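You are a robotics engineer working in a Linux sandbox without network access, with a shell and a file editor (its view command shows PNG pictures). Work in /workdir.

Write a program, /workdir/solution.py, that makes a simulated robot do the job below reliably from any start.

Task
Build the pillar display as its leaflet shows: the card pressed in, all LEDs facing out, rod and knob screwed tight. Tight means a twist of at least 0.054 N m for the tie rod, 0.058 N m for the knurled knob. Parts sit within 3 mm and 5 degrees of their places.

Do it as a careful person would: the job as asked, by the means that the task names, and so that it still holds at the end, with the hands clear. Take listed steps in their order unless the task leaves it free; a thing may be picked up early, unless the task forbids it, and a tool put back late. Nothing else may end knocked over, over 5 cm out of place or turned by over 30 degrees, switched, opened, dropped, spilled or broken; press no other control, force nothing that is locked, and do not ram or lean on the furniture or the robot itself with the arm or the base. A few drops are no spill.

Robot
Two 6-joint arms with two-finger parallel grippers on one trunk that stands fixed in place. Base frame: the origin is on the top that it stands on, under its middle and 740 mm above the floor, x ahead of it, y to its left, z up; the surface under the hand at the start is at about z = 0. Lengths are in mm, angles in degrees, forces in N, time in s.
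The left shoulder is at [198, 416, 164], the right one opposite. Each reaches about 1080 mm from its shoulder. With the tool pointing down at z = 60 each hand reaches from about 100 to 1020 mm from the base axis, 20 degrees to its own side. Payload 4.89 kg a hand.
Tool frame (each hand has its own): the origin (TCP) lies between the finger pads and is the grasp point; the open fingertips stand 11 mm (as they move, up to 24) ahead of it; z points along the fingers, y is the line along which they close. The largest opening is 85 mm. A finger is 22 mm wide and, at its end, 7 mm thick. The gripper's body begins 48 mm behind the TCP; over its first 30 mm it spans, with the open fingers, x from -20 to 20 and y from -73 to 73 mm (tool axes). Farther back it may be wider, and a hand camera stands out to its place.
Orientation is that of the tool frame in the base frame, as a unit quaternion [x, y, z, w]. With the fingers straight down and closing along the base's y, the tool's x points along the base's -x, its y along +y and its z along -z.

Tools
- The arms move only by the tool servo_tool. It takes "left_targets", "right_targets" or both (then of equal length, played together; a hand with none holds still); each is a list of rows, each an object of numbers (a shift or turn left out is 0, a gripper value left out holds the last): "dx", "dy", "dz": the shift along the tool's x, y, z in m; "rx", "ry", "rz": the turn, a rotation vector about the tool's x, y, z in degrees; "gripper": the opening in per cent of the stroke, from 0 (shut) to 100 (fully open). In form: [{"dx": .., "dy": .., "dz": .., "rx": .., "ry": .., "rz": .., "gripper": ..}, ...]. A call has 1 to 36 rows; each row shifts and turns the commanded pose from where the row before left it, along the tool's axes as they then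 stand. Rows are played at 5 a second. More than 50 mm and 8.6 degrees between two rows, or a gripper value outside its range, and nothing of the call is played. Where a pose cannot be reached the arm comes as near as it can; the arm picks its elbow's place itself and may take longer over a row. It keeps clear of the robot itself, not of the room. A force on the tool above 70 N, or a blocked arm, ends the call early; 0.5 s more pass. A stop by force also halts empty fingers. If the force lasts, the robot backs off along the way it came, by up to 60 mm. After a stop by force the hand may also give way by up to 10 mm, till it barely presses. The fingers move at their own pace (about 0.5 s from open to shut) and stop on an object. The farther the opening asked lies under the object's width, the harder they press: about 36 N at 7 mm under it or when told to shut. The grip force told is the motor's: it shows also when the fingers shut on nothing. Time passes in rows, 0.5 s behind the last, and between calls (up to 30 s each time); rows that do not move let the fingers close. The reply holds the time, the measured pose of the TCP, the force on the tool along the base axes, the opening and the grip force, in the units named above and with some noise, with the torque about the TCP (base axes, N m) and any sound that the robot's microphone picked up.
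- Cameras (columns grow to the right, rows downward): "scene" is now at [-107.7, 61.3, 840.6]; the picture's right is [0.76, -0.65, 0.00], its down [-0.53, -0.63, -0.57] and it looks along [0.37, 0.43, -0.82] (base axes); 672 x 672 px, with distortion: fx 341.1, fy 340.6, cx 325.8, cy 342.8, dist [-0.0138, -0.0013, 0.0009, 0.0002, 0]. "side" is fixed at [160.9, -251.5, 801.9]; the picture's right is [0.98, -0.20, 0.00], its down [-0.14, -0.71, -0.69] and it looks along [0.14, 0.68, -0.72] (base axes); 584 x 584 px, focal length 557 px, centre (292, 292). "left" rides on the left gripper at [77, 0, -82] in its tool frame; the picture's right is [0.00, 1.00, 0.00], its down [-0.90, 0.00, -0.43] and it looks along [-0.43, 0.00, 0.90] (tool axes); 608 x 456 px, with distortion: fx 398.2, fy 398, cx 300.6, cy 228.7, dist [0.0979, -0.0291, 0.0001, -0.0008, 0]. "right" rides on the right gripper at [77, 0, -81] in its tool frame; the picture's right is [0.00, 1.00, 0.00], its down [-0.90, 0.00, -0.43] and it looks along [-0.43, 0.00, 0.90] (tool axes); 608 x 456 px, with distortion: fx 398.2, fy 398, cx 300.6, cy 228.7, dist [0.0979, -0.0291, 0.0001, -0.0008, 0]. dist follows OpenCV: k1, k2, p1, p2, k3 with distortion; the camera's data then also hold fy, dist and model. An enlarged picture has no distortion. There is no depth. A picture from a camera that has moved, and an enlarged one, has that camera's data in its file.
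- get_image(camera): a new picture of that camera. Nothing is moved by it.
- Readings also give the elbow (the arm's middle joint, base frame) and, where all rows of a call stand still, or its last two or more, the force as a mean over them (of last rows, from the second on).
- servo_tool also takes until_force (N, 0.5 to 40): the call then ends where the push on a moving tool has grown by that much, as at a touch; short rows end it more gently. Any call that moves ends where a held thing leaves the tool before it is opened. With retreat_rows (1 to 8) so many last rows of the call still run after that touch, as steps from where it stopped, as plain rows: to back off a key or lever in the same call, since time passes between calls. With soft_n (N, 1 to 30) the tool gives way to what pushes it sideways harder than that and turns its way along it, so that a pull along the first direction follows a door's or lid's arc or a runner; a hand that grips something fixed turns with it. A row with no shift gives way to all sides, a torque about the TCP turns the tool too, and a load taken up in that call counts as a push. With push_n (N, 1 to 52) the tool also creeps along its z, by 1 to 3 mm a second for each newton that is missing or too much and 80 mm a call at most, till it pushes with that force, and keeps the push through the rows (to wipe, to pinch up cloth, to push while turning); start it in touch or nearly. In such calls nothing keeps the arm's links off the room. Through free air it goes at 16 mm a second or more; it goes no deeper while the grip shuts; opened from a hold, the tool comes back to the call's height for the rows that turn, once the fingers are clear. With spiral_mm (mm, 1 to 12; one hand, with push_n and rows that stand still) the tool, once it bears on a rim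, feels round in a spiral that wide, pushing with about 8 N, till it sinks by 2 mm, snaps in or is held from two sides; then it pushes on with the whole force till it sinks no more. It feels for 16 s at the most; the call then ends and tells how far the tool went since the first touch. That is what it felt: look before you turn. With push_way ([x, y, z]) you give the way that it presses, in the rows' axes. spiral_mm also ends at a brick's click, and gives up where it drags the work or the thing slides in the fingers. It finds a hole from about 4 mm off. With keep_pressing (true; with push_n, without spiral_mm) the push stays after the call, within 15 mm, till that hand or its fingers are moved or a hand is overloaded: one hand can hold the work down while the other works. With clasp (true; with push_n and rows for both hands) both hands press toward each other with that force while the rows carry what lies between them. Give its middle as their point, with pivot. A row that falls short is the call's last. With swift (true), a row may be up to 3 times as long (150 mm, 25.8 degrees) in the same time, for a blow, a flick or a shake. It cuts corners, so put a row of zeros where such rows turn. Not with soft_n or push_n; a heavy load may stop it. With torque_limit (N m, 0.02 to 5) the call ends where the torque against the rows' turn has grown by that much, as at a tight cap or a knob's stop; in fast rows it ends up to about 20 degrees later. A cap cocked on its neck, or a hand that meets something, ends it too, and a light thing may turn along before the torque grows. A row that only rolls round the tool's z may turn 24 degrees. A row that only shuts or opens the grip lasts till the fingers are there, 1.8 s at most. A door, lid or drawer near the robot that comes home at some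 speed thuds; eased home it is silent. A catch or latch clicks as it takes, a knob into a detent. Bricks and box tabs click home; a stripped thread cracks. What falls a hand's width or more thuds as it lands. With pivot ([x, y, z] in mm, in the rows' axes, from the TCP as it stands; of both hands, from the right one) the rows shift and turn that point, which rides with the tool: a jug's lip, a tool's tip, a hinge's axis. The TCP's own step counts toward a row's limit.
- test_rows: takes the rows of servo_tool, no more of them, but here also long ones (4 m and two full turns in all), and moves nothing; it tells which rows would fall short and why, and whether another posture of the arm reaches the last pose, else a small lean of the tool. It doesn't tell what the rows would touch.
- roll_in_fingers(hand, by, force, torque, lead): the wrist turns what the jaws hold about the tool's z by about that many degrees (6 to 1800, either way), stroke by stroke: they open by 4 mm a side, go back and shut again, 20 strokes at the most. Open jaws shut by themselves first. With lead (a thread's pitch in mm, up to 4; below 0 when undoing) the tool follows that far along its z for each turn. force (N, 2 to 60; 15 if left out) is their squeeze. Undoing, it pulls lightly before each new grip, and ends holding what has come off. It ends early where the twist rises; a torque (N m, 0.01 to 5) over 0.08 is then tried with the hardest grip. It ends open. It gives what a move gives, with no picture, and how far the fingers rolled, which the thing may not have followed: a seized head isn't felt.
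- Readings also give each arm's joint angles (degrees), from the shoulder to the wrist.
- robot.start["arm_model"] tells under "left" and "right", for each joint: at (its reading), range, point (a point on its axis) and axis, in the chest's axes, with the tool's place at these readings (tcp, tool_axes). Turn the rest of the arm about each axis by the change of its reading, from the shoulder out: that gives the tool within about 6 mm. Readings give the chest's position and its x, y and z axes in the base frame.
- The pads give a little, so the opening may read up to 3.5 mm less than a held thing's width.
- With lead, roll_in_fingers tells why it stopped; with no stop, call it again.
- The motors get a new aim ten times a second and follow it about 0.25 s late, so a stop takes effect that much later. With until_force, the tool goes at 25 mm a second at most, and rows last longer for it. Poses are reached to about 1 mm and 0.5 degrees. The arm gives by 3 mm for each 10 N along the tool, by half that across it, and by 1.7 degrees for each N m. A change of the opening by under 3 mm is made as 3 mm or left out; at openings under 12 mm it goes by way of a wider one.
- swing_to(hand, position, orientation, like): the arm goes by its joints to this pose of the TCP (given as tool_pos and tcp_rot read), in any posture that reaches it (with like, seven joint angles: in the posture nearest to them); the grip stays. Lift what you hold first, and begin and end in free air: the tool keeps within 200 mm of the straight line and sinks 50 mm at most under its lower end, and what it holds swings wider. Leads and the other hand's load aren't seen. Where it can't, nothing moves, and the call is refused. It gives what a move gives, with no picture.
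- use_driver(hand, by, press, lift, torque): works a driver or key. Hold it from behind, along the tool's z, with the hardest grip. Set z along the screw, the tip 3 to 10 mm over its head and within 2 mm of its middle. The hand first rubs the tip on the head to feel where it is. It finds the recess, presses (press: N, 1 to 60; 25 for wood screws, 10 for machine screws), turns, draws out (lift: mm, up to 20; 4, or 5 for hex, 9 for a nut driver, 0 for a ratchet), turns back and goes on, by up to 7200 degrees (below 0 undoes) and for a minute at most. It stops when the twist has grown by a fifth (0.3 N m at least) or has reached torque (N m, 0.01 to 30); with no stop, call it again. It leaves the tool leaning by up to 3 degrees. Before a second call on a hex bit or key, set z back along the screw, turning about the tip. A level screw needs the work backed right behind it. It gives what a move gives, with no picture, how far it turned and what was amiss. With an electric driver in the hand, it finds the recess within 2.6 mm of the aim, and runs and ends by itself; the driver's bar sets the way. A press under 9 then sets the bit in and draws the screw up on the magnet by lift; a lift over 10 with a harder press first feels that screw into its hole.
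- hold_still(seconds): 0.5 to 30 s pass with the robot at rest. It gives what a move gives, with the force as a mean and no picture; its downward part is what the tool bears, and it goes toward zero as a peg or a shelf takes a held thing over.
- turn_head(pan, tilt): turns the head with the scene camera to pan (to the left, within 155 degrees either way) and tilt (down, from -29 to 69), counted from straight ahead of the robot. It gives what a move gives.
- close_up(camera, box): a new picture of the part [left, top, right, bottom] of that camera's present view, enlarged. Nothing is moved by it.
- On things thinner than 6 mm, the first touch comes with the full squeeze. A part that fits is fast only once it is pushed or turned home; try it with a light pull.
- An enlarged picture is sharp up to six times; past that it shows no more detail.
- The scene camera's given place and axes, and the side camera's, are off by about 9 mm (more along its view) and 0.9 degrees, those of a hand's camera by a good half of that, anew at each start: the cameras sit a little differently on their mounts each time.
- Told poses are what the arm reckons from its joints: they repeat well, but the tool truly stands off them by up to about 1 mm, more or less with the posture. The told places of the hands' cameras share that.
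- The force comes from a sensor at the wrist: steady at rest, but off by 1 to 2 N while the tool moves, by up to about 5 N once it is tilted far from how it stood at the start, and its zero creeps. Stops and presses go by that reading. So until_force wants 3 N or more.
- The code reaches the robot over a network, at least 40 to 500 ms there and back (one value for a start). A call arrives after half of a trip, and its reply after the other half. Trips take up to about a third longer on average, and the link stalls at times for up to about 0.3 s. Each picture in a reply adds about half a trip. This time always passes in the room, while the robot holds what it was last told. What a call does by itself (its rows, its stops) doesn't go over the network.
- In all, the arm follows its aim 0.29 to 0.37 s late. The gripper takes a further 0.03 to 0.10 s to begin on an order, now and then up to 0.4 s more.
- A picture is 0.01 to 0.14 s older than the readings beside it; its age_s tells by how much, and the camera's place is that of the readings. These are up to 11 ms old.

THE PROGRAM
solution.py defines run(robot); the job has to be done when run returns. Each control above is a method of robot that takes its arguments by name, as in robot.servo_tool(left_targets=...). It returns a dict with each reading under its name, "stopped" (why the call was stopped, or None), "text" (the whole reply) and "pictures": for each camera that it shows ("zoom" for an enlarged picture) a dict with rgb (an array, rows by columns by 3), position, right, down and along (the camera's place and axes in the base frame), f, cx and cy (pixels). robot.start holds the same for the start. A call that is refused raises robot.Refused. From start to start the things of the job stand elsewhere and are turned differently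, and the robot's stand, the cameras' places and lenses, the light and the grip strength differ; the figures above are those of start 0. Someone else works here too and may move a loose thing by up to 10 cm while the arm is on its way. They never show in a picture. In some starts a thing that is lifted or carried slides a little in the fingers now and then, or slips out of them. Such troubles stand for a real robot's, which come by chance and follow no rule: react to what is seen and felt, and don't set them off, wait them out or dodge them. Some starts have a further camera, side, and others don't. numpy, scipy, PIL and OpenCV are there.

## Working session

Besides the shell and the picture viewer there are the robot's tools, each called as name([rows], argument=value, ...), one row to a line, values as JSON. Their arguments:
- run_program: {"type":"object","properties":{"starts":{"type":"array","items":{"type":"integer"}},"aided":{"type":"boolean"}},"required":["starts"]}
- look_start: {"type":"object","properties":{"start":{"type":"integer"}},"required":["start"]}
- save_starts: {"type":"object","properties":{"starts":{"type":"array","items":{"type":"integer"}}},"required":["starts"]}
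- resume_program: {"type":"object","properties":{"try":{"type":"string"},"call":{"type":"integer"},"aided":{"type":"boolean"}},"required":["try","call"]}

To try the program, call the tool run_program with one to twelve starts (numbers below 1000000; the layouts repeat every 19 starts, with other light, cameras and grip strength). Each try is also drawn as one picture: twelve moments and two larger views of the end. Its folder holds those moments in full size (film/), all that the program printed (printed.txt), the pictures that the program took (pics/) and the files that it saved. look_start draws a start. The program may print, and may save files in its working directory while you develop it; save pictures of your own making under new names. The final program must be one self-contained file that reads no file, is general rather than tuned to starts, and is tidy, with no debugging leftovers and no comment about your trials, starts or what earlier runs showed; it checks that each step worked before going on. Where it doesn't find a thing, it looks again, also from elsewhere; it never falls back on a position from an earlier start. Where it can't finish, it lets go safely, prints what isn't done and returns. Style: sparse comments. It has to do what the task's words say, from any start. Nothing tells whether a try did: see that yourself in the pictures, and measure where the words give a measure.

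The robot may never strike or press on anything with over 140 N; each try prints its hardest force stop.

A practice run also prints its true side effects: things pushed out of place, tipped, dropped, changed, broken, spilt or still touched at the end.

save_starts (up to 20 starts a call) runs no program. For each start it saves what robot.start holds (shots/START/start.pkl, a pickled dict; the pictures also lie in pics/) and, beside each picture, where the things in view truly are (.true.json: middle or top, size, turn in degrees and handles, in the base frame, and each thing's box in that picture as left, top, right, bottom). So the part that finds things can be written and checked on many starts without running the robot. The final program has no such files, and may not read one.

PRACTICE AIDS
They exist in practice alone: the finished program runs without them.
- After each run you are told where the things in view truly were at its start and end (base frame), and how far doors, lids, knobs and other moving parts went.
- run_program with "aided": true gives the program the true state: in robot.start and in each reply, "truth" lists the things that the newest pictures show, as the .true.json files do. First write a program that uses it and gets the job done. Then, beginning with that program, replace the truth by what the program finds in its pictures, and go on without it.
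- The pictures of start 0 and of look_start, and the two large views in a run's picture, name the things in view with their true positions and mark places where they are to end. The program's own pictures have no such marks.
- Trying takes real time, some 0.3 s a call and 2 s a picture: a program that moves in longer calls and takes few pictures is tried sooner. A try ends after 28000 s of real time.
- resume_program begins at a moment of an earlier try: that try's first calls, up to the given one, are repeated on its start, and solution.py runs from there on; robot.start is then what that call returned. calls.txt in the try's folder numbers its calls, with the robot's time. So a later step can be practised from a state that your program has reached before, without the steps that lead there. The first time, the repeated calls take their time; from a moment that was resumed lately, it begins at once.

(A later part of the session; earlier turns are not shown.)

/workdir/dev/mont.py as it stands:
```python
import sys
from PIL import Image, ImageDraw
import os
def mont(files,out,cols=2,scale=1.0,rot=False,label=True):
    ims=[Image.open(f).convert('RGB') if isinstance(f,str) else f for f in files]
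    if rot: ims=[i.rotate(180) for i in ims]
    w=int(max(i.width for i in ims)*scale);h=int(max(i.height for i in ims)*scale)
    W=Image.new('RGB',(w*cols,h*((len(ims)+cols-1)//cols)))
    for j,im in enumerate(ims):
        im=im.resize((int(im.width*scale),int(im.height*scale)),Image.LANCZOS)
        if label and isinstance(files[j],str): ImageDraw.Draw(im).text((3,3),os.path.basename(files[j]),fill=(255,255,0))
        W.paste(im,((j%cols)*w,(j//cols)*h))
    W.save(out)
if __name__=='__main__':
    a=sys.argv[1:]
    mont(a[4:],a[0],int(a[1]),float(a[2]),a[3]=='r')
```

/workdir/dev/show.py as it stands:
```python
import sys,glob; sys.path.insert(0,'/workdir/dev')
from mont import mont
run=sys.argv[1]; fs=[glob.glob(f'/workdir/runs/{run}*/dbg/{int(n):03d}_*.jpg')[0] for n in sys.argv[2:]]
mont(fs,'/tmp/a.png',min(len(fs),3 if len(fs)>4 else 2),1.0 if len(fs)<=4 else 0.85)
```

```bash
cd /workdir; cat src/g_sight.py
```

```text
# ---------------------------------------------------------------- looking

class Moved(Trouble):
    """A thing was found in a new place, so the plan has to be made anew."""


class Missing(Trouble):
    """A part is not where it was thought to be."""


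class Hopeless(Trouble):
    """Trying again would not help."""


def aimed(point, yaw, tilt, side, distance):
    """The tool pose at which the hand's camera has the point in its picture, clear of the fingers."""
    seen = MOUNT[:3, 3] + distance * turn(y=-19)[:3, 2]
    return flat(*point[:2], yaw, point[2]) @ DOWN @ turn(x=side) @ turn(y=tilt) @ shift(*-seen)


def extent(things):
    return np.concatenate([t.corners() for t in things])


class Sight:
    """Finds the things and keeps their places up to date."""

    def __init__(self, rig, planner):
        self.rig, self.world, self.planner = rig, rig.world, planner
        self.kit = {kind: Thing(kind, np.eye(4)) for kind in TOPS}
        self.stock = stock(self.kit['holder'], self.kit['rack'])
        self.views, self.ends, self.unchecked, self.refuted = [], None, set(), []
        self.sought = {thing: (0.0, None) for thing in self.kit.values()}

    def family(self, thing):
        return [thing] + [t for t in self.stock + list(self.kit.values()) if t.parent is thing]

    def standing(self):
        return [t for t in self.kit.values() if t in self.world.things and t.parent is None and not t.astray]

    def firm(self, thing):
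        """A thing and those parts on it that have no play to speak of."""
        return [t for t in self.family(thing) if t is thing or (thing.kind == 'base' and t.kind != 'module')]

    def others(self, *things):
        return [t for t in self.world.things if t not in things and not isinstance(t.parent, Arm)]

    def match(self, view, things, frame, but=()):
        return Match(view, things, frame, self.others(*things, *but))

    def hunt(self, views, part, place):
        return Hunt(views, part, place, self.others(part), self.world.fixed[:1])

    def trust(self, thing, T):
        """Less than 1 for a place at which the thing was looked for in vain."""
        return 0.85 ** sum(t is thing and gap(T, at)[0] < 15 for t, at in self.refuted)

    def vacant(self, thing, T):
        others = [t for t in self.standing() if t is not thing and t not in self.sought]
        return all(box_distances(T[:3, 3], t.T, t.shape.boxes) > 5 for t in others)

    def spot(self, view, thing, centre=None):
        """The likeliest place of a thing in a view, as (score, pose); a score of 1 is a plain find."""
        far, left, right = self.ends
        centre, reach = (view.T[:2, 3], 520) if centre is None else (centre, 260)
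        region = ((max(centre[0] - reach, 0), min(centre[0] + reach, far)), (centre[1] - reach, centre[1] + reach))
        found = [(score * self.trust(thing, T), T) for score, T in detect(view, thing, self.family(thing)[1:], region)
                 if self.vacant(thing, T)]
        return max(found, key=lambda f: f[0], default=(0.0, None))

    def admit(self, thing, T):
        thing.attach(None, T)
        self.unchecked.add(thing)
        self.world.things += [t for t in self.family(thing) if t not in self.world.things]

    def accept(self, thing):
        """Ends the search for a thing; what was thought to stand in the same place is sought afresh."""
        self.admit(thing, self.sought.pop(thing)[1])
        for other, (score, T) in self.sought.items():
            if score and not self.vacant(other, T):
                self.sought[other] = (0.0, None)

    def scan(self, view, centre=None):
        """Keeps the likeliest place so far of each thing that is sought; the arms keep clear of a fair guess."""
        self.views.append(view)
        for thing, (best, _) in self.sought.items():
            score, T = self.spot(view, thing, centre) if best < 1.1 else (0, None)
            note('spot', thing.kind, len(self.views), f'{score:.2f}', T[:2, 3].round(), round(yaw_of(T))) if score > 0.5 else 0  # DBG
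            if score > best:
                self.sought[thing] = score, T
                if score > 0.35 and (thing in self.unchecked or thing not in self.world.things):
                    self.admit(thing, T)

    def survey(self):
        """Looks round from high up; the shoulders stay as they are until it is known what stands near them."""
        for side in (1, -1):
            centres = [(330, side * y) for y in (-150, 200, 560)]
            whole, *parts = self.rig.head_pictures(45 * side, centres)
            self.views.append(whole)
            self.ends = table_ends(self.views)
            for view, centre in zip(parts, centres):
                self.scan(view, centre)
        for pitch, lean in ((-20, 0), (-10, 27), (-10, -27), (22, -30), (22, 0), (22, 30)):
            for arm in self.world.arms:
                heading = arm.config(arm.T)[0]
                poses = arm.pose(np.array([(heading, reach, 720, math.radians(pitch), math.radians(lean), 0)
                                           for reach in range(300, 541, 40)]))
                for T in sorted(poses, key=lambda T: abs(T[0, 3] - 380)):
                    with suppress(Trouble):
                        self.rig.travel(arm, T, effort=0)
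                        self.scan(self.rig.picture(arm))
                        break
            self.ends = table_ends(self.views)
            self.world.fixed = walls(self.ends)
        note('survey', len(self.views), np.round(self.ends), *[f'{t.kind} {s:.2f}' for t, (s, T) in self.sought.items()])  # DBG
        self.world.fixed.append((np.eye(4), box(500, 3000, 0, 270, 950)[None]))
        while self.sought:
            self.locate(max(self.sought, key=lambda thing: self.sought[thing][0]), enough=0.85)
        self.fence()

    def fence(self):
        things = self.standing()
        y = self.kit['base'].T[1, 3]
        leaflet = find_leaflet(self.views, things, ((200, self.ends[0]), (y - 550, y + 550)))
        note('leaflet', None if leaflet is None else np.round([*apply(leaflet, (97, 0, 0))[:2], yaw_of(leaflet) - 90]))  # DBG
        self.world.fence(shift(extent(things)[:, 0].max() + 20, y) if leaflet is None else leaflet, self.ends)

    def around(self, point, distances, near=None):
        """Poses that look at a point, each with a cost; those turned like near are liked best."""
        poses = []
        for yaw, tilt, side, distance in itertools.product(range(0, 360, 30), (-8, 8, 24), (0, 20, -20), distances):
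            T = aimed(point, yaw, tilt, side, distance)
            cost = abs(tilt - 8) / 12 + abs(side) / 8 + (distance - distances[0]) / 50
            poses.append((cost + (0 if near is None else gap(near, T)[1] / 25), T))
        return poses

    def vantage(self, arms, things, poses):
        """Takes one of the arms to one of the poses from which the things show well; returns that arm."""
        choices = []
        for arm in arms:
            costs = self.planner.rate(arm, [[T] for _, T in poses], arm.opening, load=self.rig.load(arm))
            costs += [cost + 4 * (not arm.calibrated) for cost, _ in poses]
            for k in np.argsort(costs)[:10]:
                if costs[k] < np.inf:
                    count = len(self.match(self.rig.view(arm, poses[k][1]), things, np.eye(4)).points) if things else 1
                    choices.append((costs[k] - 7 * math.log(count + 1), arm, poses[k][1]))
        choices.sort(key=lambda choice: choice[0])
        for effort, some in ((1, choices), (2, choices[:3])):
            for _, arm, T in some:
                with suppress(NoWay):
                    self.rig.travel(arm, T, effort)
                    return arm
        raise NoWay('no place to look from')

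    def locate(self, thing, arms=None, enough=1.05):
        """Searches the table for a thing, beginning where it was last seen and ending close by the shoulders."""
        arms, known = arms or self.world.arms, thing in self.world.things
        self.sought.setdefault(thing, (0.0, None))
        sure = [t for t in self.standing() if t not in self.sought] or arms
        middle = np.mean([t.T[:2, 3] for t in ([thing] if known and thing not in self.unchecked else sure)], 0)
        spots = [(thing.T[:2, 3] + (d, d), arms, thing.T[:2, 3]) for d in (0, 70, -70) if known]
        for xs, ys, teams in (((200, 480), range(-600, 901, 250), [arms]),
                              ((130, 340), range(-725, 901, 250), [[arm] for arm in arms])):
            spots += [(p, team, None) for p in sorted(itertools.product(xs, ys), key=lambda p: norm(p - middle))
                      for team in teams]
        for k, (spot, team, centre) in enumerate(spots):
            if self.sought[thing][0] > max(0.75, enough - 0.05 * k):
                return self.accept(thing)
            with suppress(NoWay):
                self.scan(self.rig.picture(self.vantage(team, [], self.around([*spot, 0], (470, 540)))), centre)
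                note('locate', thing.kind, np.round(spot), f'{self.sought[thing][0]:.2f}', view=self.views[-1])  # DBG
        del self.sought[thing]
        raise (Missing if thing.kind in SEATS else Trouble)(f'the {thing.kind} was not found')

    def fit(self, view, thing, reach=12.0, loose=0.0):
        turning = thing.kind != 'knob'
        match = self.match(view, self.firm(thing), level(thing.T)).search((reach, reach, 0, 0, 0, 4 * turning))
        return match.refine((6, 6, 0.7 * turning + 6 * loose, loose, loose, 4 * turning))

    def look(self, arms, thing, near=None, poses=()):
        """Measures where a thing stands on the table."""
        family, before = self.firm(thing), thing.T
        middle = extent(family).mean(0)
        distance = 170 + 0.8 * np.ptp(extent(family), axis=0).max()
        arm = self.vantage(arms, family, list(poses) + [
            (cost + 6, T) for cost, T in self.around(middle, (distance, distance + 70), near)])
        if not arm.calibrated:
            self.calibrate(arm)
            return self.look([arm], thing, near, poses)
        match = self.fit(self.rig.picture(arm, extent(family), 22), thing)
        note('look', thing.kind, match=match)  # DBG
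        good = match.support() > 0.45
        if good and thing in self.unchecked:
            support, thing.local = orient(match.view, thing, self.family(thing)[1:], level(match.T), 2.0)
            match = self.fit(match.view, thing, 3.0)
            good = support > 0.33 or match.support() > 0.75
        if not good:
            self.refuted.append((thing, before))
            self.locate(thing, arms)
            raise Moved(f'the {thing.kind} has to be looked at again')
        thing.local = match.T
        self.unchecked.discard(thing)
        if gap(before, thing.T)[0] > 15 or gap(before, thing.T)[1] > 15:
            raise Moved(f'the {thing.kind} stands otherwise than it was thought to')

    def calibrate(self, arm):
        """Finds how the hand's camera sits on its mount, from views of one thing from several sides."""
        if arm.calibrated:
            return
        self.rig.grip(arm, 85)
        plans = []
        for thing in (t for t in self.standing() if t.kind != 'knob'):
            middle = apply(thing.T, (0, 0, 30))
            heading = math.degrees(arm.config(shift(*middle) @ DOWN)[0])
            wishes = [[aimed(middle, heading + roll + more, tilt + lean, side, distance + back)
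                       for back in (0, 50, 110) for more in (0, 25, -25) for lean in (0, -18, 14) for side in (0, 18, -18)]
                      for roll, tilt, distance in ((-110, 5, 250), (-55, 20, 420), (0, 0, 240), (55, 20, 420), (110, 5, 250))]
            costs = [self.planner.rate(arm, np.array(w)[:, None], 85) + np.arange(len(w)) / 12 for w in wishes]
            poses = [w[c.argmin()] for w, c in zip(wishes, costs) if c.min() < np.inf]
            plans.append((sum(min(c.min(), 25) for c in costs) + 12 * (thing.kind != 'base'), thing, poses))
        _, thing, poses = min(plans, key=lambda p: p[0])
        views = []
        for T in poses:
            with suppress(NoWay):
                self.rig.travel(arm, T)
                views.append(self.rig.picture(arm, thing.corners(), 45))
        arm.calibrated = self.find_eye(arm, thing, views)
        if not arm.calibrated:
            self.refuted.append((thing, thing.T))
            self.locate(thing)
            raise Trouble(f'the {arm.name} camera could not be set up')

    def find_eye(self, arm, thing, views):
        """Fits the camera's place on its mount and the thing's place on the table to the views together."""
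        def residuals(v):
            arm.eye = twist(v[:6])
            errors = [m.errors(m.pixels(np.r_[v[6:9], 0, 0, v[9]]))[m.fits] / m.scale / math.sqrt(m.fits.sum())
                      for m in matches]
            return np.concatenate([e / 0.1 for e in errors] + [v / (5, 5, 8, 0.6, 0.6, 0.6, 30, 30, 0.3, 10)])
        tries, before = [], thing.T
        for depth in (0, 8, -8, 16, -16):
            arm.eye = shift(z=depth)
            tries.append([self.fit(view, thing, 22, 1.0) for view in views])
        matches = max(tries, key=lambda found: sum(m.support() ** 2 for m in found))
        for least, reach in ((2, 8), (3, 4), (3, 0)):
            [note('cal', thing.kind, match=m) for m in matches if reach == 0]  # DBG
            matches = [m for m in matches if m.support() > 0.55]
            if len(matches) < least:
                break
            v = least_squares(residuals, np.zeros(10)).x
            error = 0.1 * norm(residuals(v)[:-10]) / math.sqrt(len(matches))
            thing.local = level(thing.T) @ flat(*v[[6, 7, 9]])
            note('eye', arm.name, len(matches), v, f'{error:.2f}')  # DBG
            if reach == 0 and error < 0.7:
                return True
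            matches = [self.fit(view, thing, reach, 0.3) for view in views]
        arm.eye, thing.local = np.eye(4), before
        return False

    def pinpoint(self, arm, part):
        """Measures a part by itself, from close above."""
        leaning, turning, found = part.kind == 'rod', not part.shape.rounds, []
        view, before = self.rig.picture(arm, part.corners(), 90 if leaning else 25), part.T
        if part.views:
            hunt = self.hunt(part.views + [view], part, before[:2, 3])
            score, T = hunt.settle(before, False)
            near = self.match(hunt.views[-1], [Thing(part.kind, T)], T, [part]).refine((1, 1, 1, 0, 0, 0))
            note('pin2', part.kind, f'{score:.2f}', untwist(inv(before) @ T), truth(part), match=near)  # DBG
            if near.support() < 0.25 or gap(before, T)[0] > 8:
                raise Missing(f'the {part.kind} is not where it was seen')
            return part.attach(part.parent, near.change @ T)
        for angle in (0, 180) if part.kind == 'module' else (0,):
            part.attach(part.parent, before @ turn(z=angle))
            for reach in ((0, 0, 0, 10, 10, 0), (0, 0, 0, 2, 2, 0)) if leaning else ((3, 3, 0, 0, 0, 0),):
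                match = self.match(view, [part], part.T @ shift(z=24 if part.parent else 0)).search(reach)
                match.refine((0.6, 0.6, 0.5, 3, 3, 0) if leaning else (2, 2, 0.4, 0.5, 0.3, 2 * turning))
                part.attach(part.parent, match.change @ part.T)
            facing = 2 * greenness(view, [part]) if part.kind == 'module' else 0
            found.append((match.support() + facing, match.support(), part.T))
            note('pin', part.kind, f'{facing:.2f}', untwist(inv(before) @ part.T), truth(part), match=match)  # DBG
        _, support, T = max(found, key=lambda f: f[0])
        part.attach(part.parent, T)
        if (support < (0.55 if leaning else 0.4) or part.kind in ('card', 'rod') and tint(view, part) == 0
                or part.kind == 'knob' and hole_shows([view], T @ end_for_end(part)) > 0.1):
            part.attach(part.parent, before)
            raise Missing(f'the {part.kind} is not where it was seen')
        if gap(before, T)[1] > 4.5:
            raise Moved(f'the {part.kind} stands otherwise than it was thought to')

    def in_hand(self, arm):
        """Measures how the held part has slid and swung in the fingers; if it has, against two backgrounds."""
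        part, views = arm.held, []
        while True:
            views.append(self.rig.picture(arm, np.concatenate([part.corners(), part.corners() - SAG * UP]), 20))
            views[-1].screens.pop()
            T = swung(views[-1], part, arm) if part.kind == 'cap' else hanging(views, part, arm)
            higher = raised(arm.aim, 45)
            note('hand', part.kind, len(views), untwist(inv(part.T) @ T), truth(part, T), match=Match(views[-1], [part], part.T), extra=dict(opening=arm.opening, gripped=arm.gripped))  # DBG
            cramped = self.world.room(arm, higher, arm.opening, load=self.rig.load(arm))[0] < 0
            if len(views) == 2 or max(gap(T, part.T)) < 1.5 or cramped:
                break
            self.rig.move(arm, higher, 15)
        arm.gripped, arm.slid = arm.opening, max(arm.slid + (part.T - T)[2, 3], 0)
        part.attach(arm, T)

    def seated(self, arm, part):
        """Whether a part that was just let go shows in its place."""
        match = self.match(self.rig.picture(arm, part.corners(), 25), [part], part.T @ shift(z=part.shape.height))
        match.search((2, 2, 0, 0, 0, 0)).refine((1.5, 1.5, 1, 0.5, 0.5, 1.0 * (not part.shape.rounds)))
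        note('seated', part.kind, truth(part), match=match)  # DBG
        return match.support() > 0.4 and abs(match.x[2]) < 2.5

    def has_moved(self, arm, thing):
        """Whether what the hand's camera sees of a thing plainly differs from where it should be."""
        match = self.match(self.rig.picture(arm), self.firm(thing), level(thing.T))
        match.search((4, 4, 0, 0, 0, 0)).refine((2, 2, 1, 0.3, 0.3, 1))
        note('there', thing.kind, match=match)  # DBG
        return len(match.points) > 60 and match.support() < 0.25

    def surround(self, point, distance, offsets, points=None):
        """Pictures of a point, with the camera as near as may be to these offsets from above it."""
        views, arm = [], None
        for offset in offsets:
            poses = [(cost + norm((T @ MOUNT)[:2, 3] - point[:2] - offset) / (distance / 25), T)
                     for cost, T in self.around(point, (distance, distance + 60), arm and arm.T)]
            with suppress(NoWay):
                arm = self.vantage([a for a in self.world.arms if a.calibrated], [], poses)
                views.append(self.rig.picture(arm, points))
        return views

    def follow(self, views):
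        """Takes in shifts of the things on the table, such as a falling part causes."""
        for thing in self.standing():
            def best_fit():
                return max((self.fit(view, thing) for view in views), key=lambda m: m.fits.sum() * m.support())
            before, match = thing.local, best_fit()
            if match.support() < 0.45 and len(match.points) > 40:
                score, T = max((self.spot(view, thing, before[:2, 3]) for view in views), key=lambda f: f[0])
                if score > 0.7:
                    self.admit(thing, T)
                    match = best_fit()
            thing.local = match.T if match.support() > 0.55 and max(gap(match.T, before)) > 2 else before
            note('follow', thing.kind, f'{match.support():.2f}', untwist(inv(before) @ thing.T)) if thing.local is not before else 0  # DBG

    def sightings(self, part, place, likely, sides):
        """Looks for a part round a place, first from afar and then from near; yields (score, pose, views)."""
        views = self.surround(np.r_[place, 20], 400, 170 * np.r_[sides, [(0, 0)]])
        if len(views) < 2:
            return
        self.follow(views)
        found = self.hunt(views, part, place).candidates(likely)
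        note('far', part.kind, np.round(place), *[f'{s:.2f}' for s, _ in found[:3]], view=views[-1], more=views)  # DBG
        while found and found[0][0] > 0.2:
            middle = apply(found[0][1], part.shape.bounds.mean(0))
            same = [norm(apply(T, part.shape.bounds.mean(0)) - middle) < 30 for _, T in found]
            seeds = [T for (_, T), near in zip(found, same) if near][:6]
            found = [f for f, near in zip(found, same) if not near and f[0] > 0.3]
            ghost = Thing(part.kind, seeds[0])
            self.world.things.append(ghost)
            try:
                frame = np.r_[lattice(*np.add.outer(middle, (-45, 45))), ghost.corners()]
                close = self.surround(middle, 260, 95 * sides, frame)
            finally:
                self.world.things.remove(ghost)
            close = close if len(close) > 2 else close + views
            score, T = self.hunt(close, part, middle[:2]).candidates(seeds)[0]
            note('near', part.kind, f'{score:.2f}', truth(part, T), view=close[0], more=close, pose=T)  # DBG
            yield score * self.trust(part, T), T, close

    def search(self, part, places, likely):
        """Looks for a fallen part round each of the places in turn; gives its pose and the views that show it."""
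        best = (0.0, None, [])
        for k, place in enumerate(places + places[:1]):
            sides = np.array([turn(z=a + 60 * k)[:2, 0] for a in (0, 120, 240)])
            for sighting in self.sightings(part, place, likely, sides):
                best = max(best, sighting, key=lambda s: s[0])
                if best[0] > 0.3:
                    break
            if best[0] > max(0.3 - 0.04 * k, 0.17):
                return best[1:]
        raise Hopeless(f'the fallen {part.kind} was not found')

    def free_spots(self, part, length=0.0):
        """Bare places on the mat with room for a part, the nearest to the base first."""
        middle, radius = self.kit['base'].T[:2, 3], max(norm(part.shape.bounds[1, :2]) + 30, length + 15)
        plan, mat, _ = bare_mat(self.views, [(c - 400, c + 400) for c in middle], 10)
        bare = cv2.erode((mat > 0.6).astype(np.uint8), np.ones((2 * round(radius / 10) + 1,) * 2), borderValue=0)
        points = plan.points[::2, ::2][bare[::2, ::2] > 0]
        balls = np.c_[points + radius * UP, np.full(len(points), radius)][:, None]
        points = points[self.world.ball_room(balls, [part]) > 0, :2]
        spots = []
        for point in sorted(points, key=lambda p: norm(p - middle) + 2 * self.planner.inset(shift(*p))):
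            spots += [point] if all(norm(point - spot) > 50 for spot in spots) else []
        return spots[:16]
```

```bash
cd /workdir; export OMP_NUM_THREADS=1 OPENBLAS_NUM_THREADS=1; python3 dev/show.py runs/044_start100 63 64 65 66; grep -v " spot \| cal \| orient " runs/044_start100/log.txt | cut -c1-200 | sed -n 141,200p; grep -n "" runs/044_start100/trace.txt | awk -F'[: ]' '$2>=640 && $2<=665' | cut -c1-260 | head -30
```

```text
1025 seize module False 13.2 [ 0.52  0.28 -0.23 -0.05 -0.08 -0.04] [0.45 1.58 0.15]
1028 hand module 1 [-0.05  0.    0.01 -0.    0.   -0.  ]  n=186 s=0.00 [0. 0. 0. 0. 0. 0.] #81
1033 look base n=650 s=0.78 [ 0.3  -0.33 -0.22  0.    0.    0.04] #82
1033 hand module 1 [-0.68 -0.01 -0.96 -0.    0.38 -0.  ]  n=177 s=0.00 [0. 0. 0. 0. 0. 0.] #83
1039 over module [0 0] [ -0.01  -0.64 125.96  -0.1   -0.03  -0.03]
1048 touch module True [ 0.57 -0.68 -0.21 -0.06  0.08 -0.04] [0.3 2.1 1.3] 
1048 there base n=420 s=0.88 [-0.53  0.22  0.51  0.06  0.03  0.18] #84
1052 seated module  n=58 s=0.61 [ 1.17 -0.13  0.45  0.01  0.12  0.18] #85
1052 choose module right 6.2 base [-38.   0.  34.] 13 22
1059 look rack n=85 s=0.96 [-0.12 -0.24  0.01  0.    0.    0.06] #86
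1065 pin module 1.01 [0.64 1.14 0.31 0.37 0.16 0.29]  n=164 s=0.63 [0.71 0.98 0.31 0.37 0.16 0.29] #87
1065 pin module -0.94 [   0.36    1.      0.18   -0.06    0.48 -179.53]  n=165 s=0.54 [-0.37 -0.88  0.18 -0.3  -0.04  0.47] #88
1072 seize module False 13.2 [-0.09  0.02 -0.29  0.11  0.03 -0.17] [-0.36  0.68  1.2 ]
1074 hand module 1 [-0.47 -0.01 -0.56  0.    0.3   0.  ]  n=182 s=0.00 [0. 0. 0. 0. 0. 0.] #89
1079 look base n=627 s=0.76 [0.04 0.39 0.42 0.   0.   0.02] #90
1079 hand module 1 [ 0.68 -0.    0.99 -0.   -0.31  0.  ]  n=185 s=0.00 [0. 0. 0. 0. 0. 0.] #91
1085 over module [0 0] [ -0.94  -0.29 126.11  -0.09   0.08  -0.05]
1088 touch module True [ -0.94  -0.29 121.01  -0.09   0.08  -0.05] [-0.2  0.5  1.2] 
1088 there base n=344 s=0.82 [ 0.27 -0.22 -0.56 -0.12 -0.06  0.05] #92
1092 over module [1.6 0. ] [  0.14  -0.12 124.51  -0.09   0.08  -0.05]
1101 touch module True [ 2.13 -0.29  0.3   0.04  0.02 -0.18] [-0.9  1.   1.6] 
1105 seated module  n=56 s=0.65 [-0.53 -0.11  0.6   0.01 -0.13  0.14] #93
1105 choose module right 5.9 base [  0. -38.  34.] 13 22
1117 look rack n=88 s=0.96 [ 0.01  0.48  0.08  0.    0.   -0.02] #94
1122 pin module 0.77 [-0.89 -0.19  0.05 -0.01  0.3  -0.81]  n=176 s=0.54 [-0.76 -0.19  0.05 -0.01  0.3  -0.81] #95
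1122 pin module -0.70 [ -2.34  -0.37   0.15  -0.13   0.16 179.01]  n=176 s=0.58 [ 2.37  0.33  0.15  0.1   0.08 -0.99] #96
1129 seize module False 13.2 [ 0.13 -0.48  0.12 -0.07  0.32 -0.35] [-0.39  0.64 -0.02]
1131 hand module 1 [ 12.65  -0.01 -17.45  -0.    -5.76  -0.  ]  n=212 s=0.00 [0. 0. 0. 0. 0. 0.] #97
1134 hand module 2 [ 12.61  -0.02 -17.43   0.    -5.74   0.  ]  n=213 s=0.00 [0. 0. 0. 0. 0. 0.] #98
1134 trouble the module has slid in the fingers
1139 look rack n=90 s=0.91 [-0.05 -0.22  0.01  0.    0.    0.03] #99
1139 hand module 1 [ 0.37 -0.01 -0.01 -0.   -0.14  0.  ]  n=218 s=0.00 [0. 0. 0. 0. 0. 0.] #100
1145 over module [0 0] [-0.54 -0.42 28.87 -0.22  0.03  0.08]
1149 touch module True [-0.71  0.48  2.61  0.03  0.28  0.03] [-0.9  0.6 -0.1] 
1149 there rack n=80 s=0.89 [-0.28 -0.02  0.02 -0.06  0.06 -0.05] #101
1153 seated module  n=173 s=0.28 [ 0.08  1.72 -0.31 -0.1  -0.05  1.  ] #102
1173 follow cap 0.91 [-1.41 -2.24  0.06  0.    0.    0.09]
1173 far module [ 397. -250.] 0.59 0.59 0.58 #103
1201 near module 0.42  #104
1201 found module None True 0 [ 375.41 -370.18    6.22   -2.14   98.4   149.03] 
1201 choose module right 20.3 None [218.  23.   0.] 66 45
1222 pin2 module 0.41 [-0.01  0.06  0.01  0.02 -0.01  0.03]  n=101 s=0.76 [-0.15  1.81 -0.33  0.    0.    0.  ] #105
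1231 seize module False 66.4 [-0.6   0.62  0.55 -0.03  0.04  0.1 ] [ 0.09  1.12 -0.14]
1240 hand module 1 [-0.    0.27 -1.24  0.36 -0.    0.  ]  n=70 s=0.00 [0. 0. 0. 0. 0. 0.] #106
1246 over module [0 0] [-0.64 -0.45  4.98 -0.07 -0.11 -0.22]
1248 touch module True [-0.64 -0.3  -0.32 -0.07 -0.11 -0.22] [-0.6  2.8  1.6] 
1252 seated module  n=149 s=0.68 [-0.35  0.95  0.25 -0.08  0.11  0.6 ] #107
1276 follow cap 0.83 [ 1.45  1.84 -0.04  0.    0.   -0.06]
1276 follow knob 0.68 [0.1  2.52 0.   0.   0.   0.  ]
1276 far module [218.  23.] 0.40 0.40 0.39 #108
1304 near module 0.27  #109
1335 follow holder 0.63 [ 1.   -2.23  0.44  0.    0.    0.77]
1335 follow knob 0.85 [-0.48 -2.47  0.    0.    0.    0.  ]
1335 far module [ 397. -250.] 0.18 0.18 0.17 #110
1365 far module [338. -77.] 0.29 0.29 0.28 #111
1396 near module 0.30  #112
1396 found module None True 0 [219.28  23.19  -0.25  -0.31  -0.29 136.36] 
1396 choose module right 7.3 base [38. -0. 34.] 13 22
1418 pin2 module 0.28 [ 0.14  0.13  0.12  0.09 -0.12 -0.06]  n=212 s=0.46 [ 1.01 -0.04  0.88  0.    0.    0.  ] #113
1425 seize module False 13.2 [ 0.93 -0.17  0.63 -0.34 -0.1   0.13] [0.44 1.55 0.04]
139:642.9 r 5 {} [ 311.5 -239.   203.1] 13.2 [-0.5, 0.6, -0.5]   {"right joints allow a turn about the tool's z of": [60.0, -280.0]}
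140:646.2 r 5 {} [ 289.6 -237.7  199. ] 13.2 [0.0, 1.0, -1.2]   {"right joints allow a turn about the tool's z of": [60.0, -290.0]}
141:649.0 r 9 {'until_force': 6.0} [ 289.2 -237.5  171.7] 13.2 [-0.6, 0.4, -1.7]   {"right joints allow a turn about the tool's z of": [60.0, -290.0]}
142:651.9 r 13 {'until_force': 6} [ 289.  -237.9  144. ] 13.2 [-1.0, 0.5, -0.2] stopped in row 10 (right hand): the force on the tool changed by as much as was asked; the commanded pose now   {"right joints allow a turn about the tool's z of": [60.0, -290.0], 
143:653.8 r 1 {} [ 289.  -237.9  144. ] 20.9 [-0.9, 1.0, -1.1]   {"right joints allow a turn about the tool's z of": [60.0, -290.0]}
144:655.9 r 6 {} [ 289.8 -238.4  198.1] 20.9 [-0.2, 0.9, -0.6]   {"right joints allow a turn about the tool's z of": [60.0, -290.0]}
145:663.7 r 31 {} [ 385.2 -208.5  302.1] 20.9 [-1.0, -0.3, -1.0]   {"right joints allow a turn about the tool's z of": [270.0, -70.0]}Traceback (most recent call last):
  File "/workdir/dev/show.py", line 3, in <module>
    run=sys.argv[1]; fs=[glob.glob(f'/workdir/runs/{run}*/dbg/{int(n):03d}_*.jpg')[0] for n in sys.argv[2:]]
                         ~~~~~~~~~~~~~~~~~~~~~~~~~~~~~~~~~~~~~~~~~~~~~~~~~~~~~~~~~^^^
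IndexError: list index out of range
```

View /tmp/a.png

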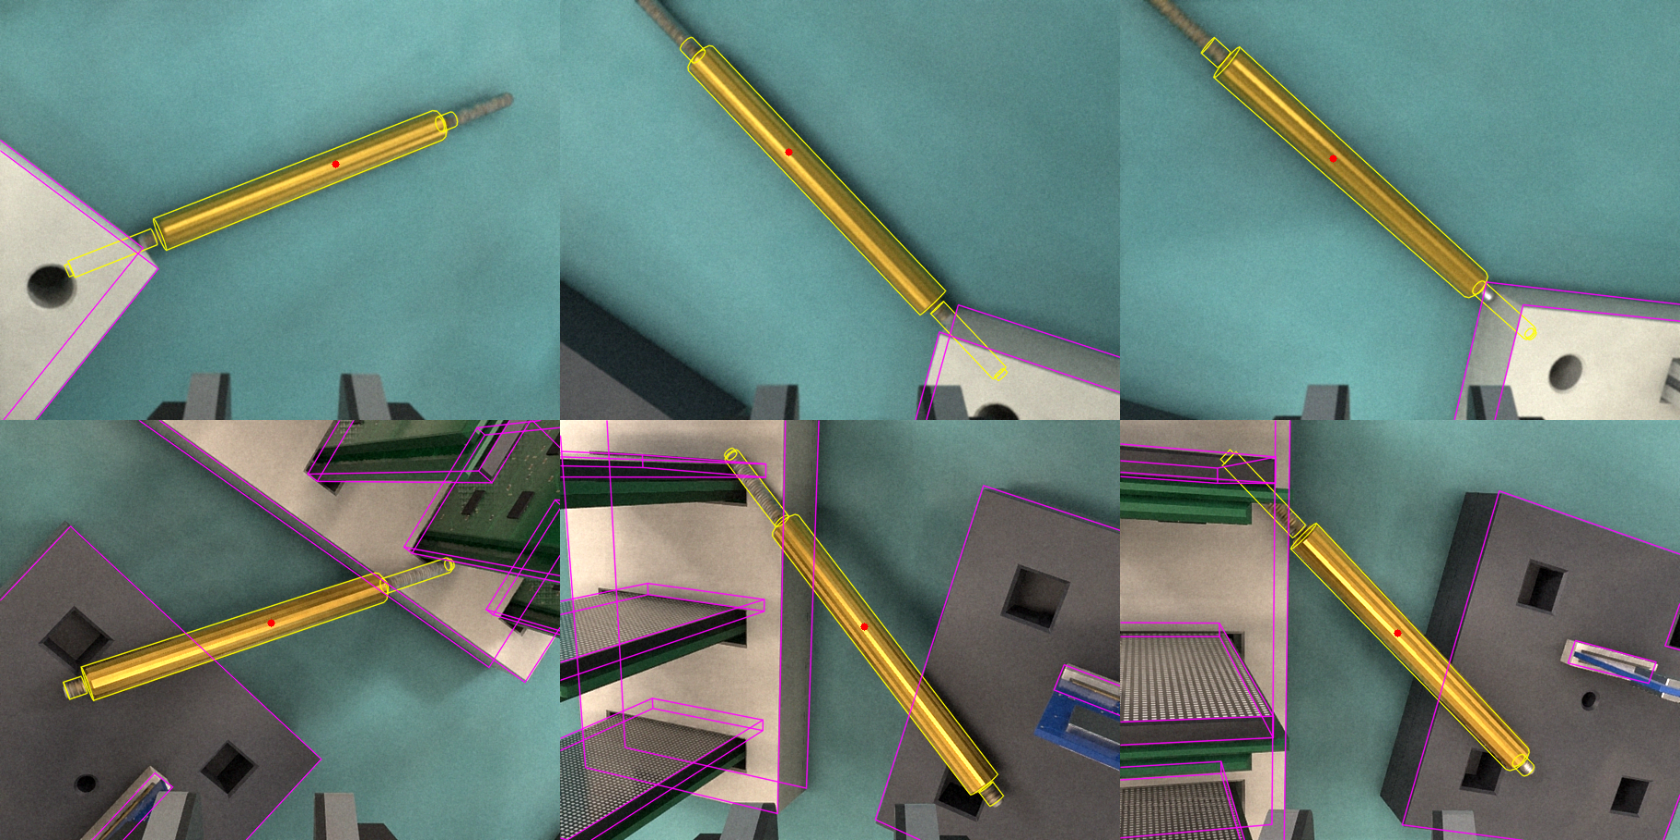

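```bash
cd /workdir; export OMP_NUM_THREADS=1 OPENBLAS_NUM_THREADS=1; python3 dev/show.py 044_start100 61 63 64 65 100 101 102 103 55
```

```text
(no output)
```

View /tmp/a.png

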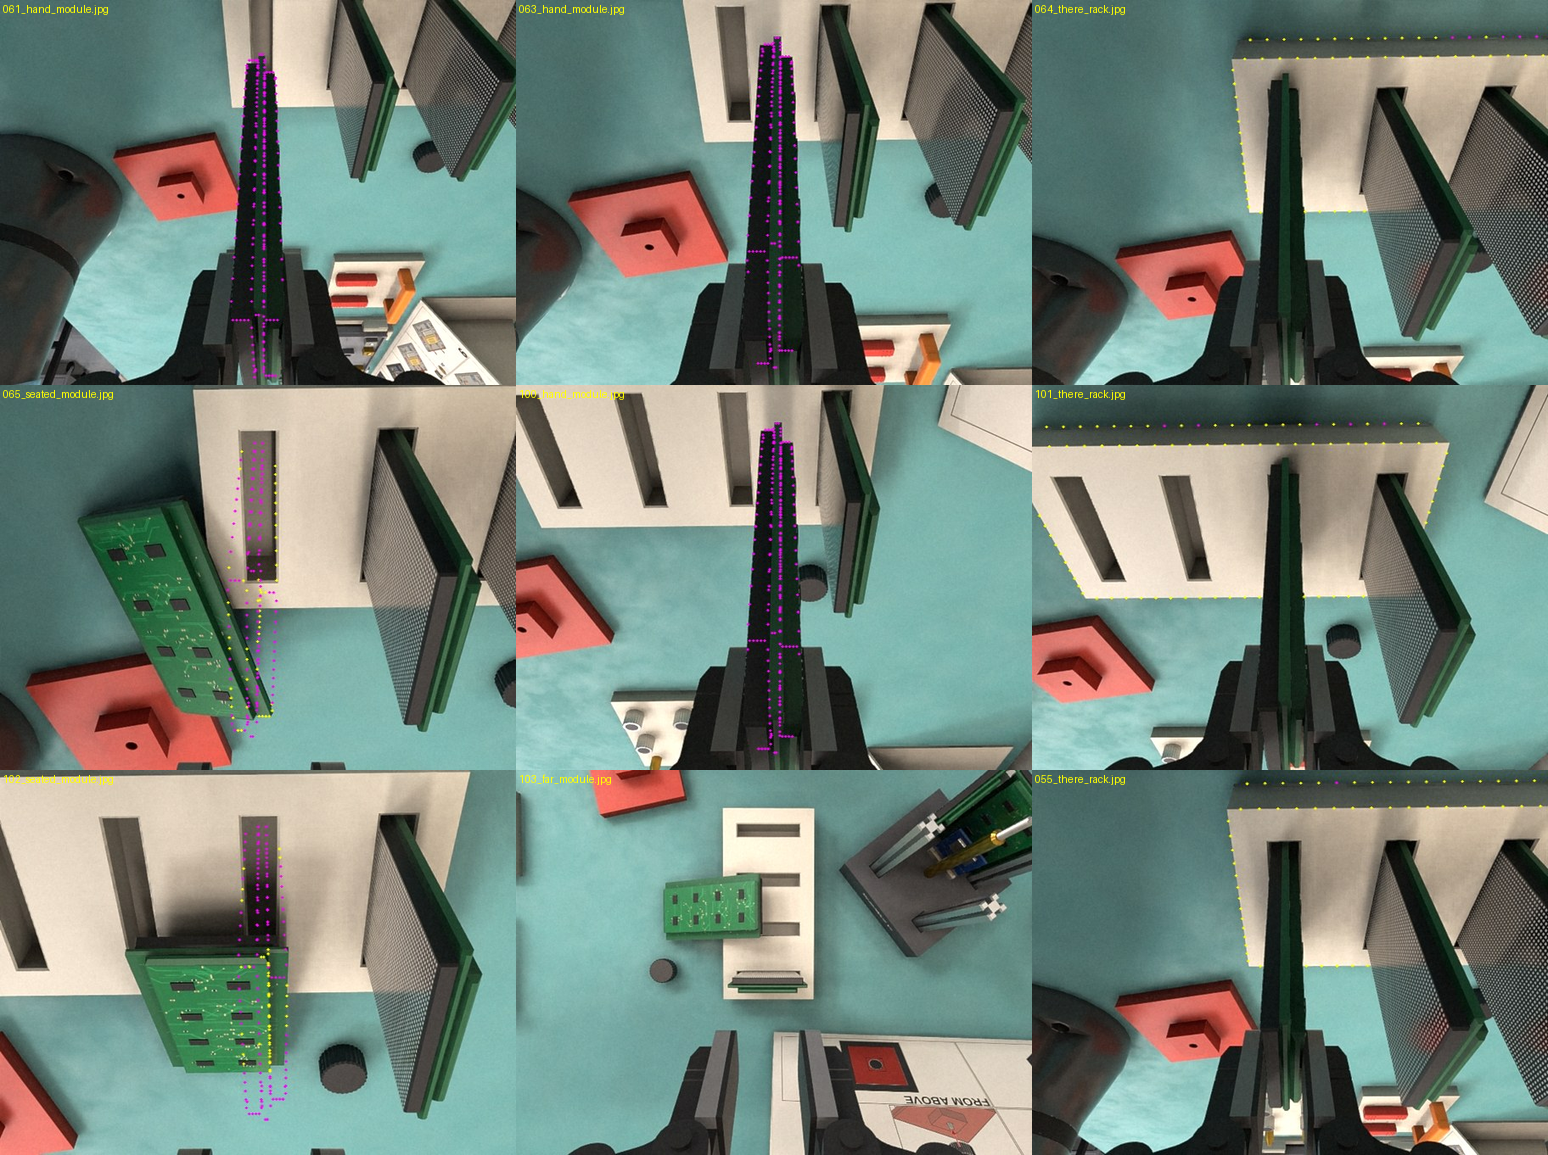

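```bash
cd /workdir; cat src/d_view.py
```

```text
# ---------------------------------------------------------------- pictures

MOUNT = shift(76.85, 0, -81.6) @ turn(y=-25.4) @ turn(z=90)
HAND_FOCAL, HAND_CENTRE, HAND_SIZE = 398.0, np.array([300.6, 228.7]), np.array([608.0, 456.0])


class View:
    """An undistorted picture with the pose of its camera, and the boxes and balls of the robot that hide things."""

    def __init__(self, rgb, f, centre, told, arm=None, screens=(), balls=np.zeros((0, 4))):
        self.rgb, self.f, self.centre, self.told = np.asarray(rgb, np.uint8), f, np.array(centre), told
        self.arm, self.screens, self.balls = arm, list(screens), balls

    @property
    @lru_cache(8)
    def smooth(self):
        return cv2.GaussianBlur(np.float32(self.rgb), (0, 0), 0.8)

    @lru_cache(12)
    def tensor(self, blur):
        image = cv2.GaussianBlur(np.log(np.float32(self.rgb) + 15), (0, 0), blur)
        gx, gy = (cv2.Sobel(image, cv2.CV_32F, *d) * blur / 4 for d in ((1, 0), (0, 1)))
        return np.stack([(gx * gx).sum(2), 2 * (gx * gy).sum(2), (gy * gy).sum(2)], -1)

    @property
    def T(self):
        return self.told if self.arm is None else self.told @ self.arm.eye

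    def pixels(self, points):
        """The pixels of points given in the camera's frame."""
        return points[..., :2] / np.maximum(points[..., 2:], 1) * self.f + self.centre

    def project(self, points):
        return self.pixels(apply(inv(self.T), points))

    def rays(self, uv):
        return np.concatenate([(uv - self.centre) / self.f, np.ones_like(uv[..., :1])], -1) @ self.T[:3, :3].T

    def inside(self, uv, margin=3):
        return ((uv >= margin) & (uv < np.array(self.rgb.shape[1::-1]) - 1 - margin)).all(-1)

    def visible(self, points, screens):
        """Which points are in the picture and not hidden by the boxes."""
        eye, seen = self.T[:3, 3], self.inside(self.project(points), 5)
        rays, centres = (points - eye) / norm(points - eye)[:, None], self.balls[:, :3] - eye
        along = np.clip(rays @ centres.T, 0, norm(points - eye)[:, None])
        seen &= (norm(rays[:, None] * along[..., None] - centres) > self.balls[:, 3]).all(1)
        for T, boxes in screens + self.screens:
            p, e = apply(inv(T), points), apply(inv(T), eye)
            ray = (e - p) / norm(e - p)[:, None] + 1e-9
            a, b = ((boxes[:, None, 0] + 0.35 - p) / ray), ((boxes[:, None, 1] - 0.35 - p) / ray)
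            enter, leave = np.minimum(a, b).max(-1), np.maximum(a, b).min(-1)
            seen &= ~((enter < leave) & (leave > 0) & (enter < norm(e - p))).any(0)
        return seen

    def sample(self, image, uv):
        uv = np.asarray(uv, np.float32)
        grid = uv.reshape(len(uv), -1, 2)
        values = np.concatenate([cv2.remap(image, part[..., 0], part[..., 1], cv2.INTER_LINEAR)
                                 for part in np.array_split(grid, len(grid) // 30000 + 1)])
        return values.reshape(uv.shape[:-1] + image.shape[2:])

    def strength(self, uv, normals, blur):
        """How clearly an edge with these normals shows at the pixels, from 0 to 1."""
        xx, xy, yy = np.moveaxis(self.sample(self.tensor(round(4 * blur) / 4), uv), -1, 0)
        nx, ny = np.moveaxis(normals, -1, 0)
        across = np.sqrt(np.maximum(xx * nx * nx + xy * nx * ny + yy * ny * ny, 0))
        return across / (across + 2 * np.sqrt(np.maximum(xx + yy - across ** 2, 0)) + 0.08)

    def colour(self, points):
        return self.sample(self.smooth, self.project(points)) + 4


def edges_of(thing, eye):
    """A thing's edges in its own frame, with the outlines of its round pieces as seen from eye."""
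    edges = list(thing.shape.edges)
    e = apply(inv(thing.T), eye)
    bearing, distance = math.atan2(e[1], e[0]), max(math.hypot(e[0], e[1]), 1e-6)
    for r, foot, top in thing.shape.rounds:
        half = math.acos(min(r / distance, 1))
        for z in (foot, top):
            facing = (e[2] > top) if z == top else (e[2] < foot)
            span = math.pi if facing else half
            angles = bearing + np.linspace(-span, span, 13 if facing else 7)
            rim = np.c_[r * np.cos(angles), r * np.sin(angles), np.full(len(angles), z)]
            edges += list(np.stack([rim[:-1], rim[1:]], 1)) if span > 0.1 else []
        for a in (bearing - half, bearing + half) if half > 0.1 else ():
            edges.append([(r * math.cos(a), r * math.sin(a), z) for z in (foot, top)])
    return np.array(edges, float).reshape(-1, 2, 3)


class Match:
    """Lays the edges of some things, moved together about a frame, over those in a picture.

    With along, only the edges that run that way are used.
    """

    def __init__(self, view, things, frame, others=(), along=None):
        self.view, self.things, self.frame = view, things, frame
        self.x = np.zeros(6)
        points, tangents, owners = [], [], []
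        for k, thing in enumerate(things):
            edges = apply(thing.T, edges_of(thing, view.T[:3, 3]))
            lengths = norm(np.diff(view.project(edges), axis=1)[:, 0])
            for (a, b), length in zip(edges, lengths):
                count = min(int(1.1 * math.sqrt(max(length - 2, 0))), 30)
                points += [a + (b - a) * (i + 0.75) / (count + 0.5) for i in range(count)]
                tangents += [(b - a) / norm(b - a)] * count
                owners += [k] * count
        points, tangents = np.reshape(points, (-1, 3)), np.reshape(tangents, (-1, 3))
        screens = [(t.T, t.shape.screens) for t in things] + [(t.T, t.shape.boxes + [[-1.5], [1.5]]) for t in others]
        seen = view.visible(points, screens)
        if along is not None:
            seen &= np.abs(tangents @ along) > 0.7
        self.owners = np.array(owners, int)[seen]
        self.points = apply(inv(frame), points[seen])
        self.tangents = tangents[seen] @ frame[:3, :3]
        self.fits = np.zeros(len(self.points), bool)
        self.scale = view.f / np.median(norm(points - view.T[:3, 3])) if len(points) else 1.0

    @property
    def T(self):
        return self.frame @ twist(self.x)

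    @property
    def change(self):
        """The motion, in the base frame, that takes the things to where they were seen."""
        return self.T @ inv(self.frame)

    def pixels(self, x, points=None):
        return self.view.project(apply(self.frame @ twist(x), self.points if points is None else points))

    def normals(self):
        t = self.pixels(self.x, self.points + 0.1 * self.tangents) - self.pixels(self.x)
        return t[:, ::-1] * (-1, 1) / np.maximum(norm(t), 1e-9)[:, None]

    def search(self, reach, step=1.2):
        """Tries every twist within reach, on a grid that moves the edges by step at a time."""
        if len(self.points) < 5:
            return self
        grid, moves, uv = [], [], self.pixels(self.x)
        step = max(step * self.scale, 1.5)
        for axis in np.nonzero(reach)[0]:
            moves.append(self.pixels(self.x + np.eye(6)[axis]) - uv)
            count = min(math.ceil(reach[axis] * np.percentile(norm(moves[-1]), 80) / step), 14)
            grid.append(np.linspace(-reach[axis], reach[axis], 2 * count + 1))
        grid = np.array(list(itertools.product(*grid)))
        pick = slice(None, None, len(uv) // 250 + 1)
        tried = uv[pick] + np.einsum('ga,anj->gnj', grid, np.array(moves)[:, pick])
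        score = self.view.strength(tried, self.normals()[pick], step / 2).mean(1)
        score *= 1 - 0.04 * ((grid / np.abs(grid).max(0)) ** 2).sum(1)
        self.x[np.nonzero(reach)[0]] += grid[score.argmax()]
        return self

    def find_edges(self, reach):
        """For each point, the best edge across it within reach (pixels)."""
        uv, n = self.pixels(self.x), self.normals()
        across, along = np.arange(-math.ceil(reach) - 1.5, math.ceil(reach) + 1.6, 0.5), np.arange(-2, 3)
        grid = uv[:, None, None] + n[:, None, None] * across[:, None, None] \
            + (n[:, ::-1] * (1, -1))[:, None, None] * along[:, None]
        profile = self.view.sample(self.view.smooth, grid).mean(2)
        slope = norm(profile[:, 3:] - profile[:, :-3]) / 1.5
        across = (across[3:] + across[:-3])[1:-1] / 2
        middle = slope[:, 1:-1]
        peaks = (middle >= slope[:, :-2]) & (middle > slope[:, 2:]) & (middle > 1.8)
        score = peaks * middle * np.exp(-0.5 * (across / (0.7 * reach)) ** 2)
        k, rows = score.argmax(1), np.arange(len(uv))
        a, b, c = slope[rows, k], slope[rows, k + 1], slope[rows, k + 2]
        self.targets = uv + n * (across[k] + 0.25 * np.clip((a - c) / (a - 2 * b + c - 1e-9), -1, 1))[:, None]
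        self.across, self.found = n, (score.max(1) > 0) & self.view.inside(uv, 4)

    def errors(self, uv):
        return ((uv - self.targets) * self.across).sum(1)

    def refine(self, sigma, reaches=(1.8, 1.0, 0.6)):
        refine([self], sigma, reaches)
        return self

    def support(self, thing=None):
        """The share of the visible edge that the picture bears out."""
        fits = self.fits if thing is None else self.fits[self.owners == self.things.index(thing)]
        return fits.sum() / (len(fits) + 4)


def refine(matches, sigma, reaches=(1.8, 1.0, 0.6)):
    """Least squares over the twist that the matches share; sigma is how far each of its parts is thought to be off."""
    matches, sigma = [m for m in matches if len(m.points) >= 5], np.array(sigma, float)
    free = np.eye(6)[sigma > 0]
    for reach, least in zip(reaches, np.linspace(3, 1.5, len(reaches))):
        spans = [max(reach * m.scale, least) for m in matches]
        for m, span in zip(matches, spans):
            m.find_edges(span)

        def residuals(v):
            e = np.concatenate([4 * m.errors(m.pixels(v @ free))[m.found] / span for m, span in zip(matches, spans)])
            return np.r_[np.sign(e) * np.sqrt(np.log1p(e ** 2) / 3), v / sigma[sigma > 0]]
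        if matches and len(free):
            x = least_squares(residuals, free @ matches[0].x, method='lm').x @ free
            for m in matches:
                m.x = x.copy()
    for m in matches:
        m.fits = m.found & (np.abs(m.errors(m.pixels(m.x))) < max(0.8, 0.3 * m.scale))
```

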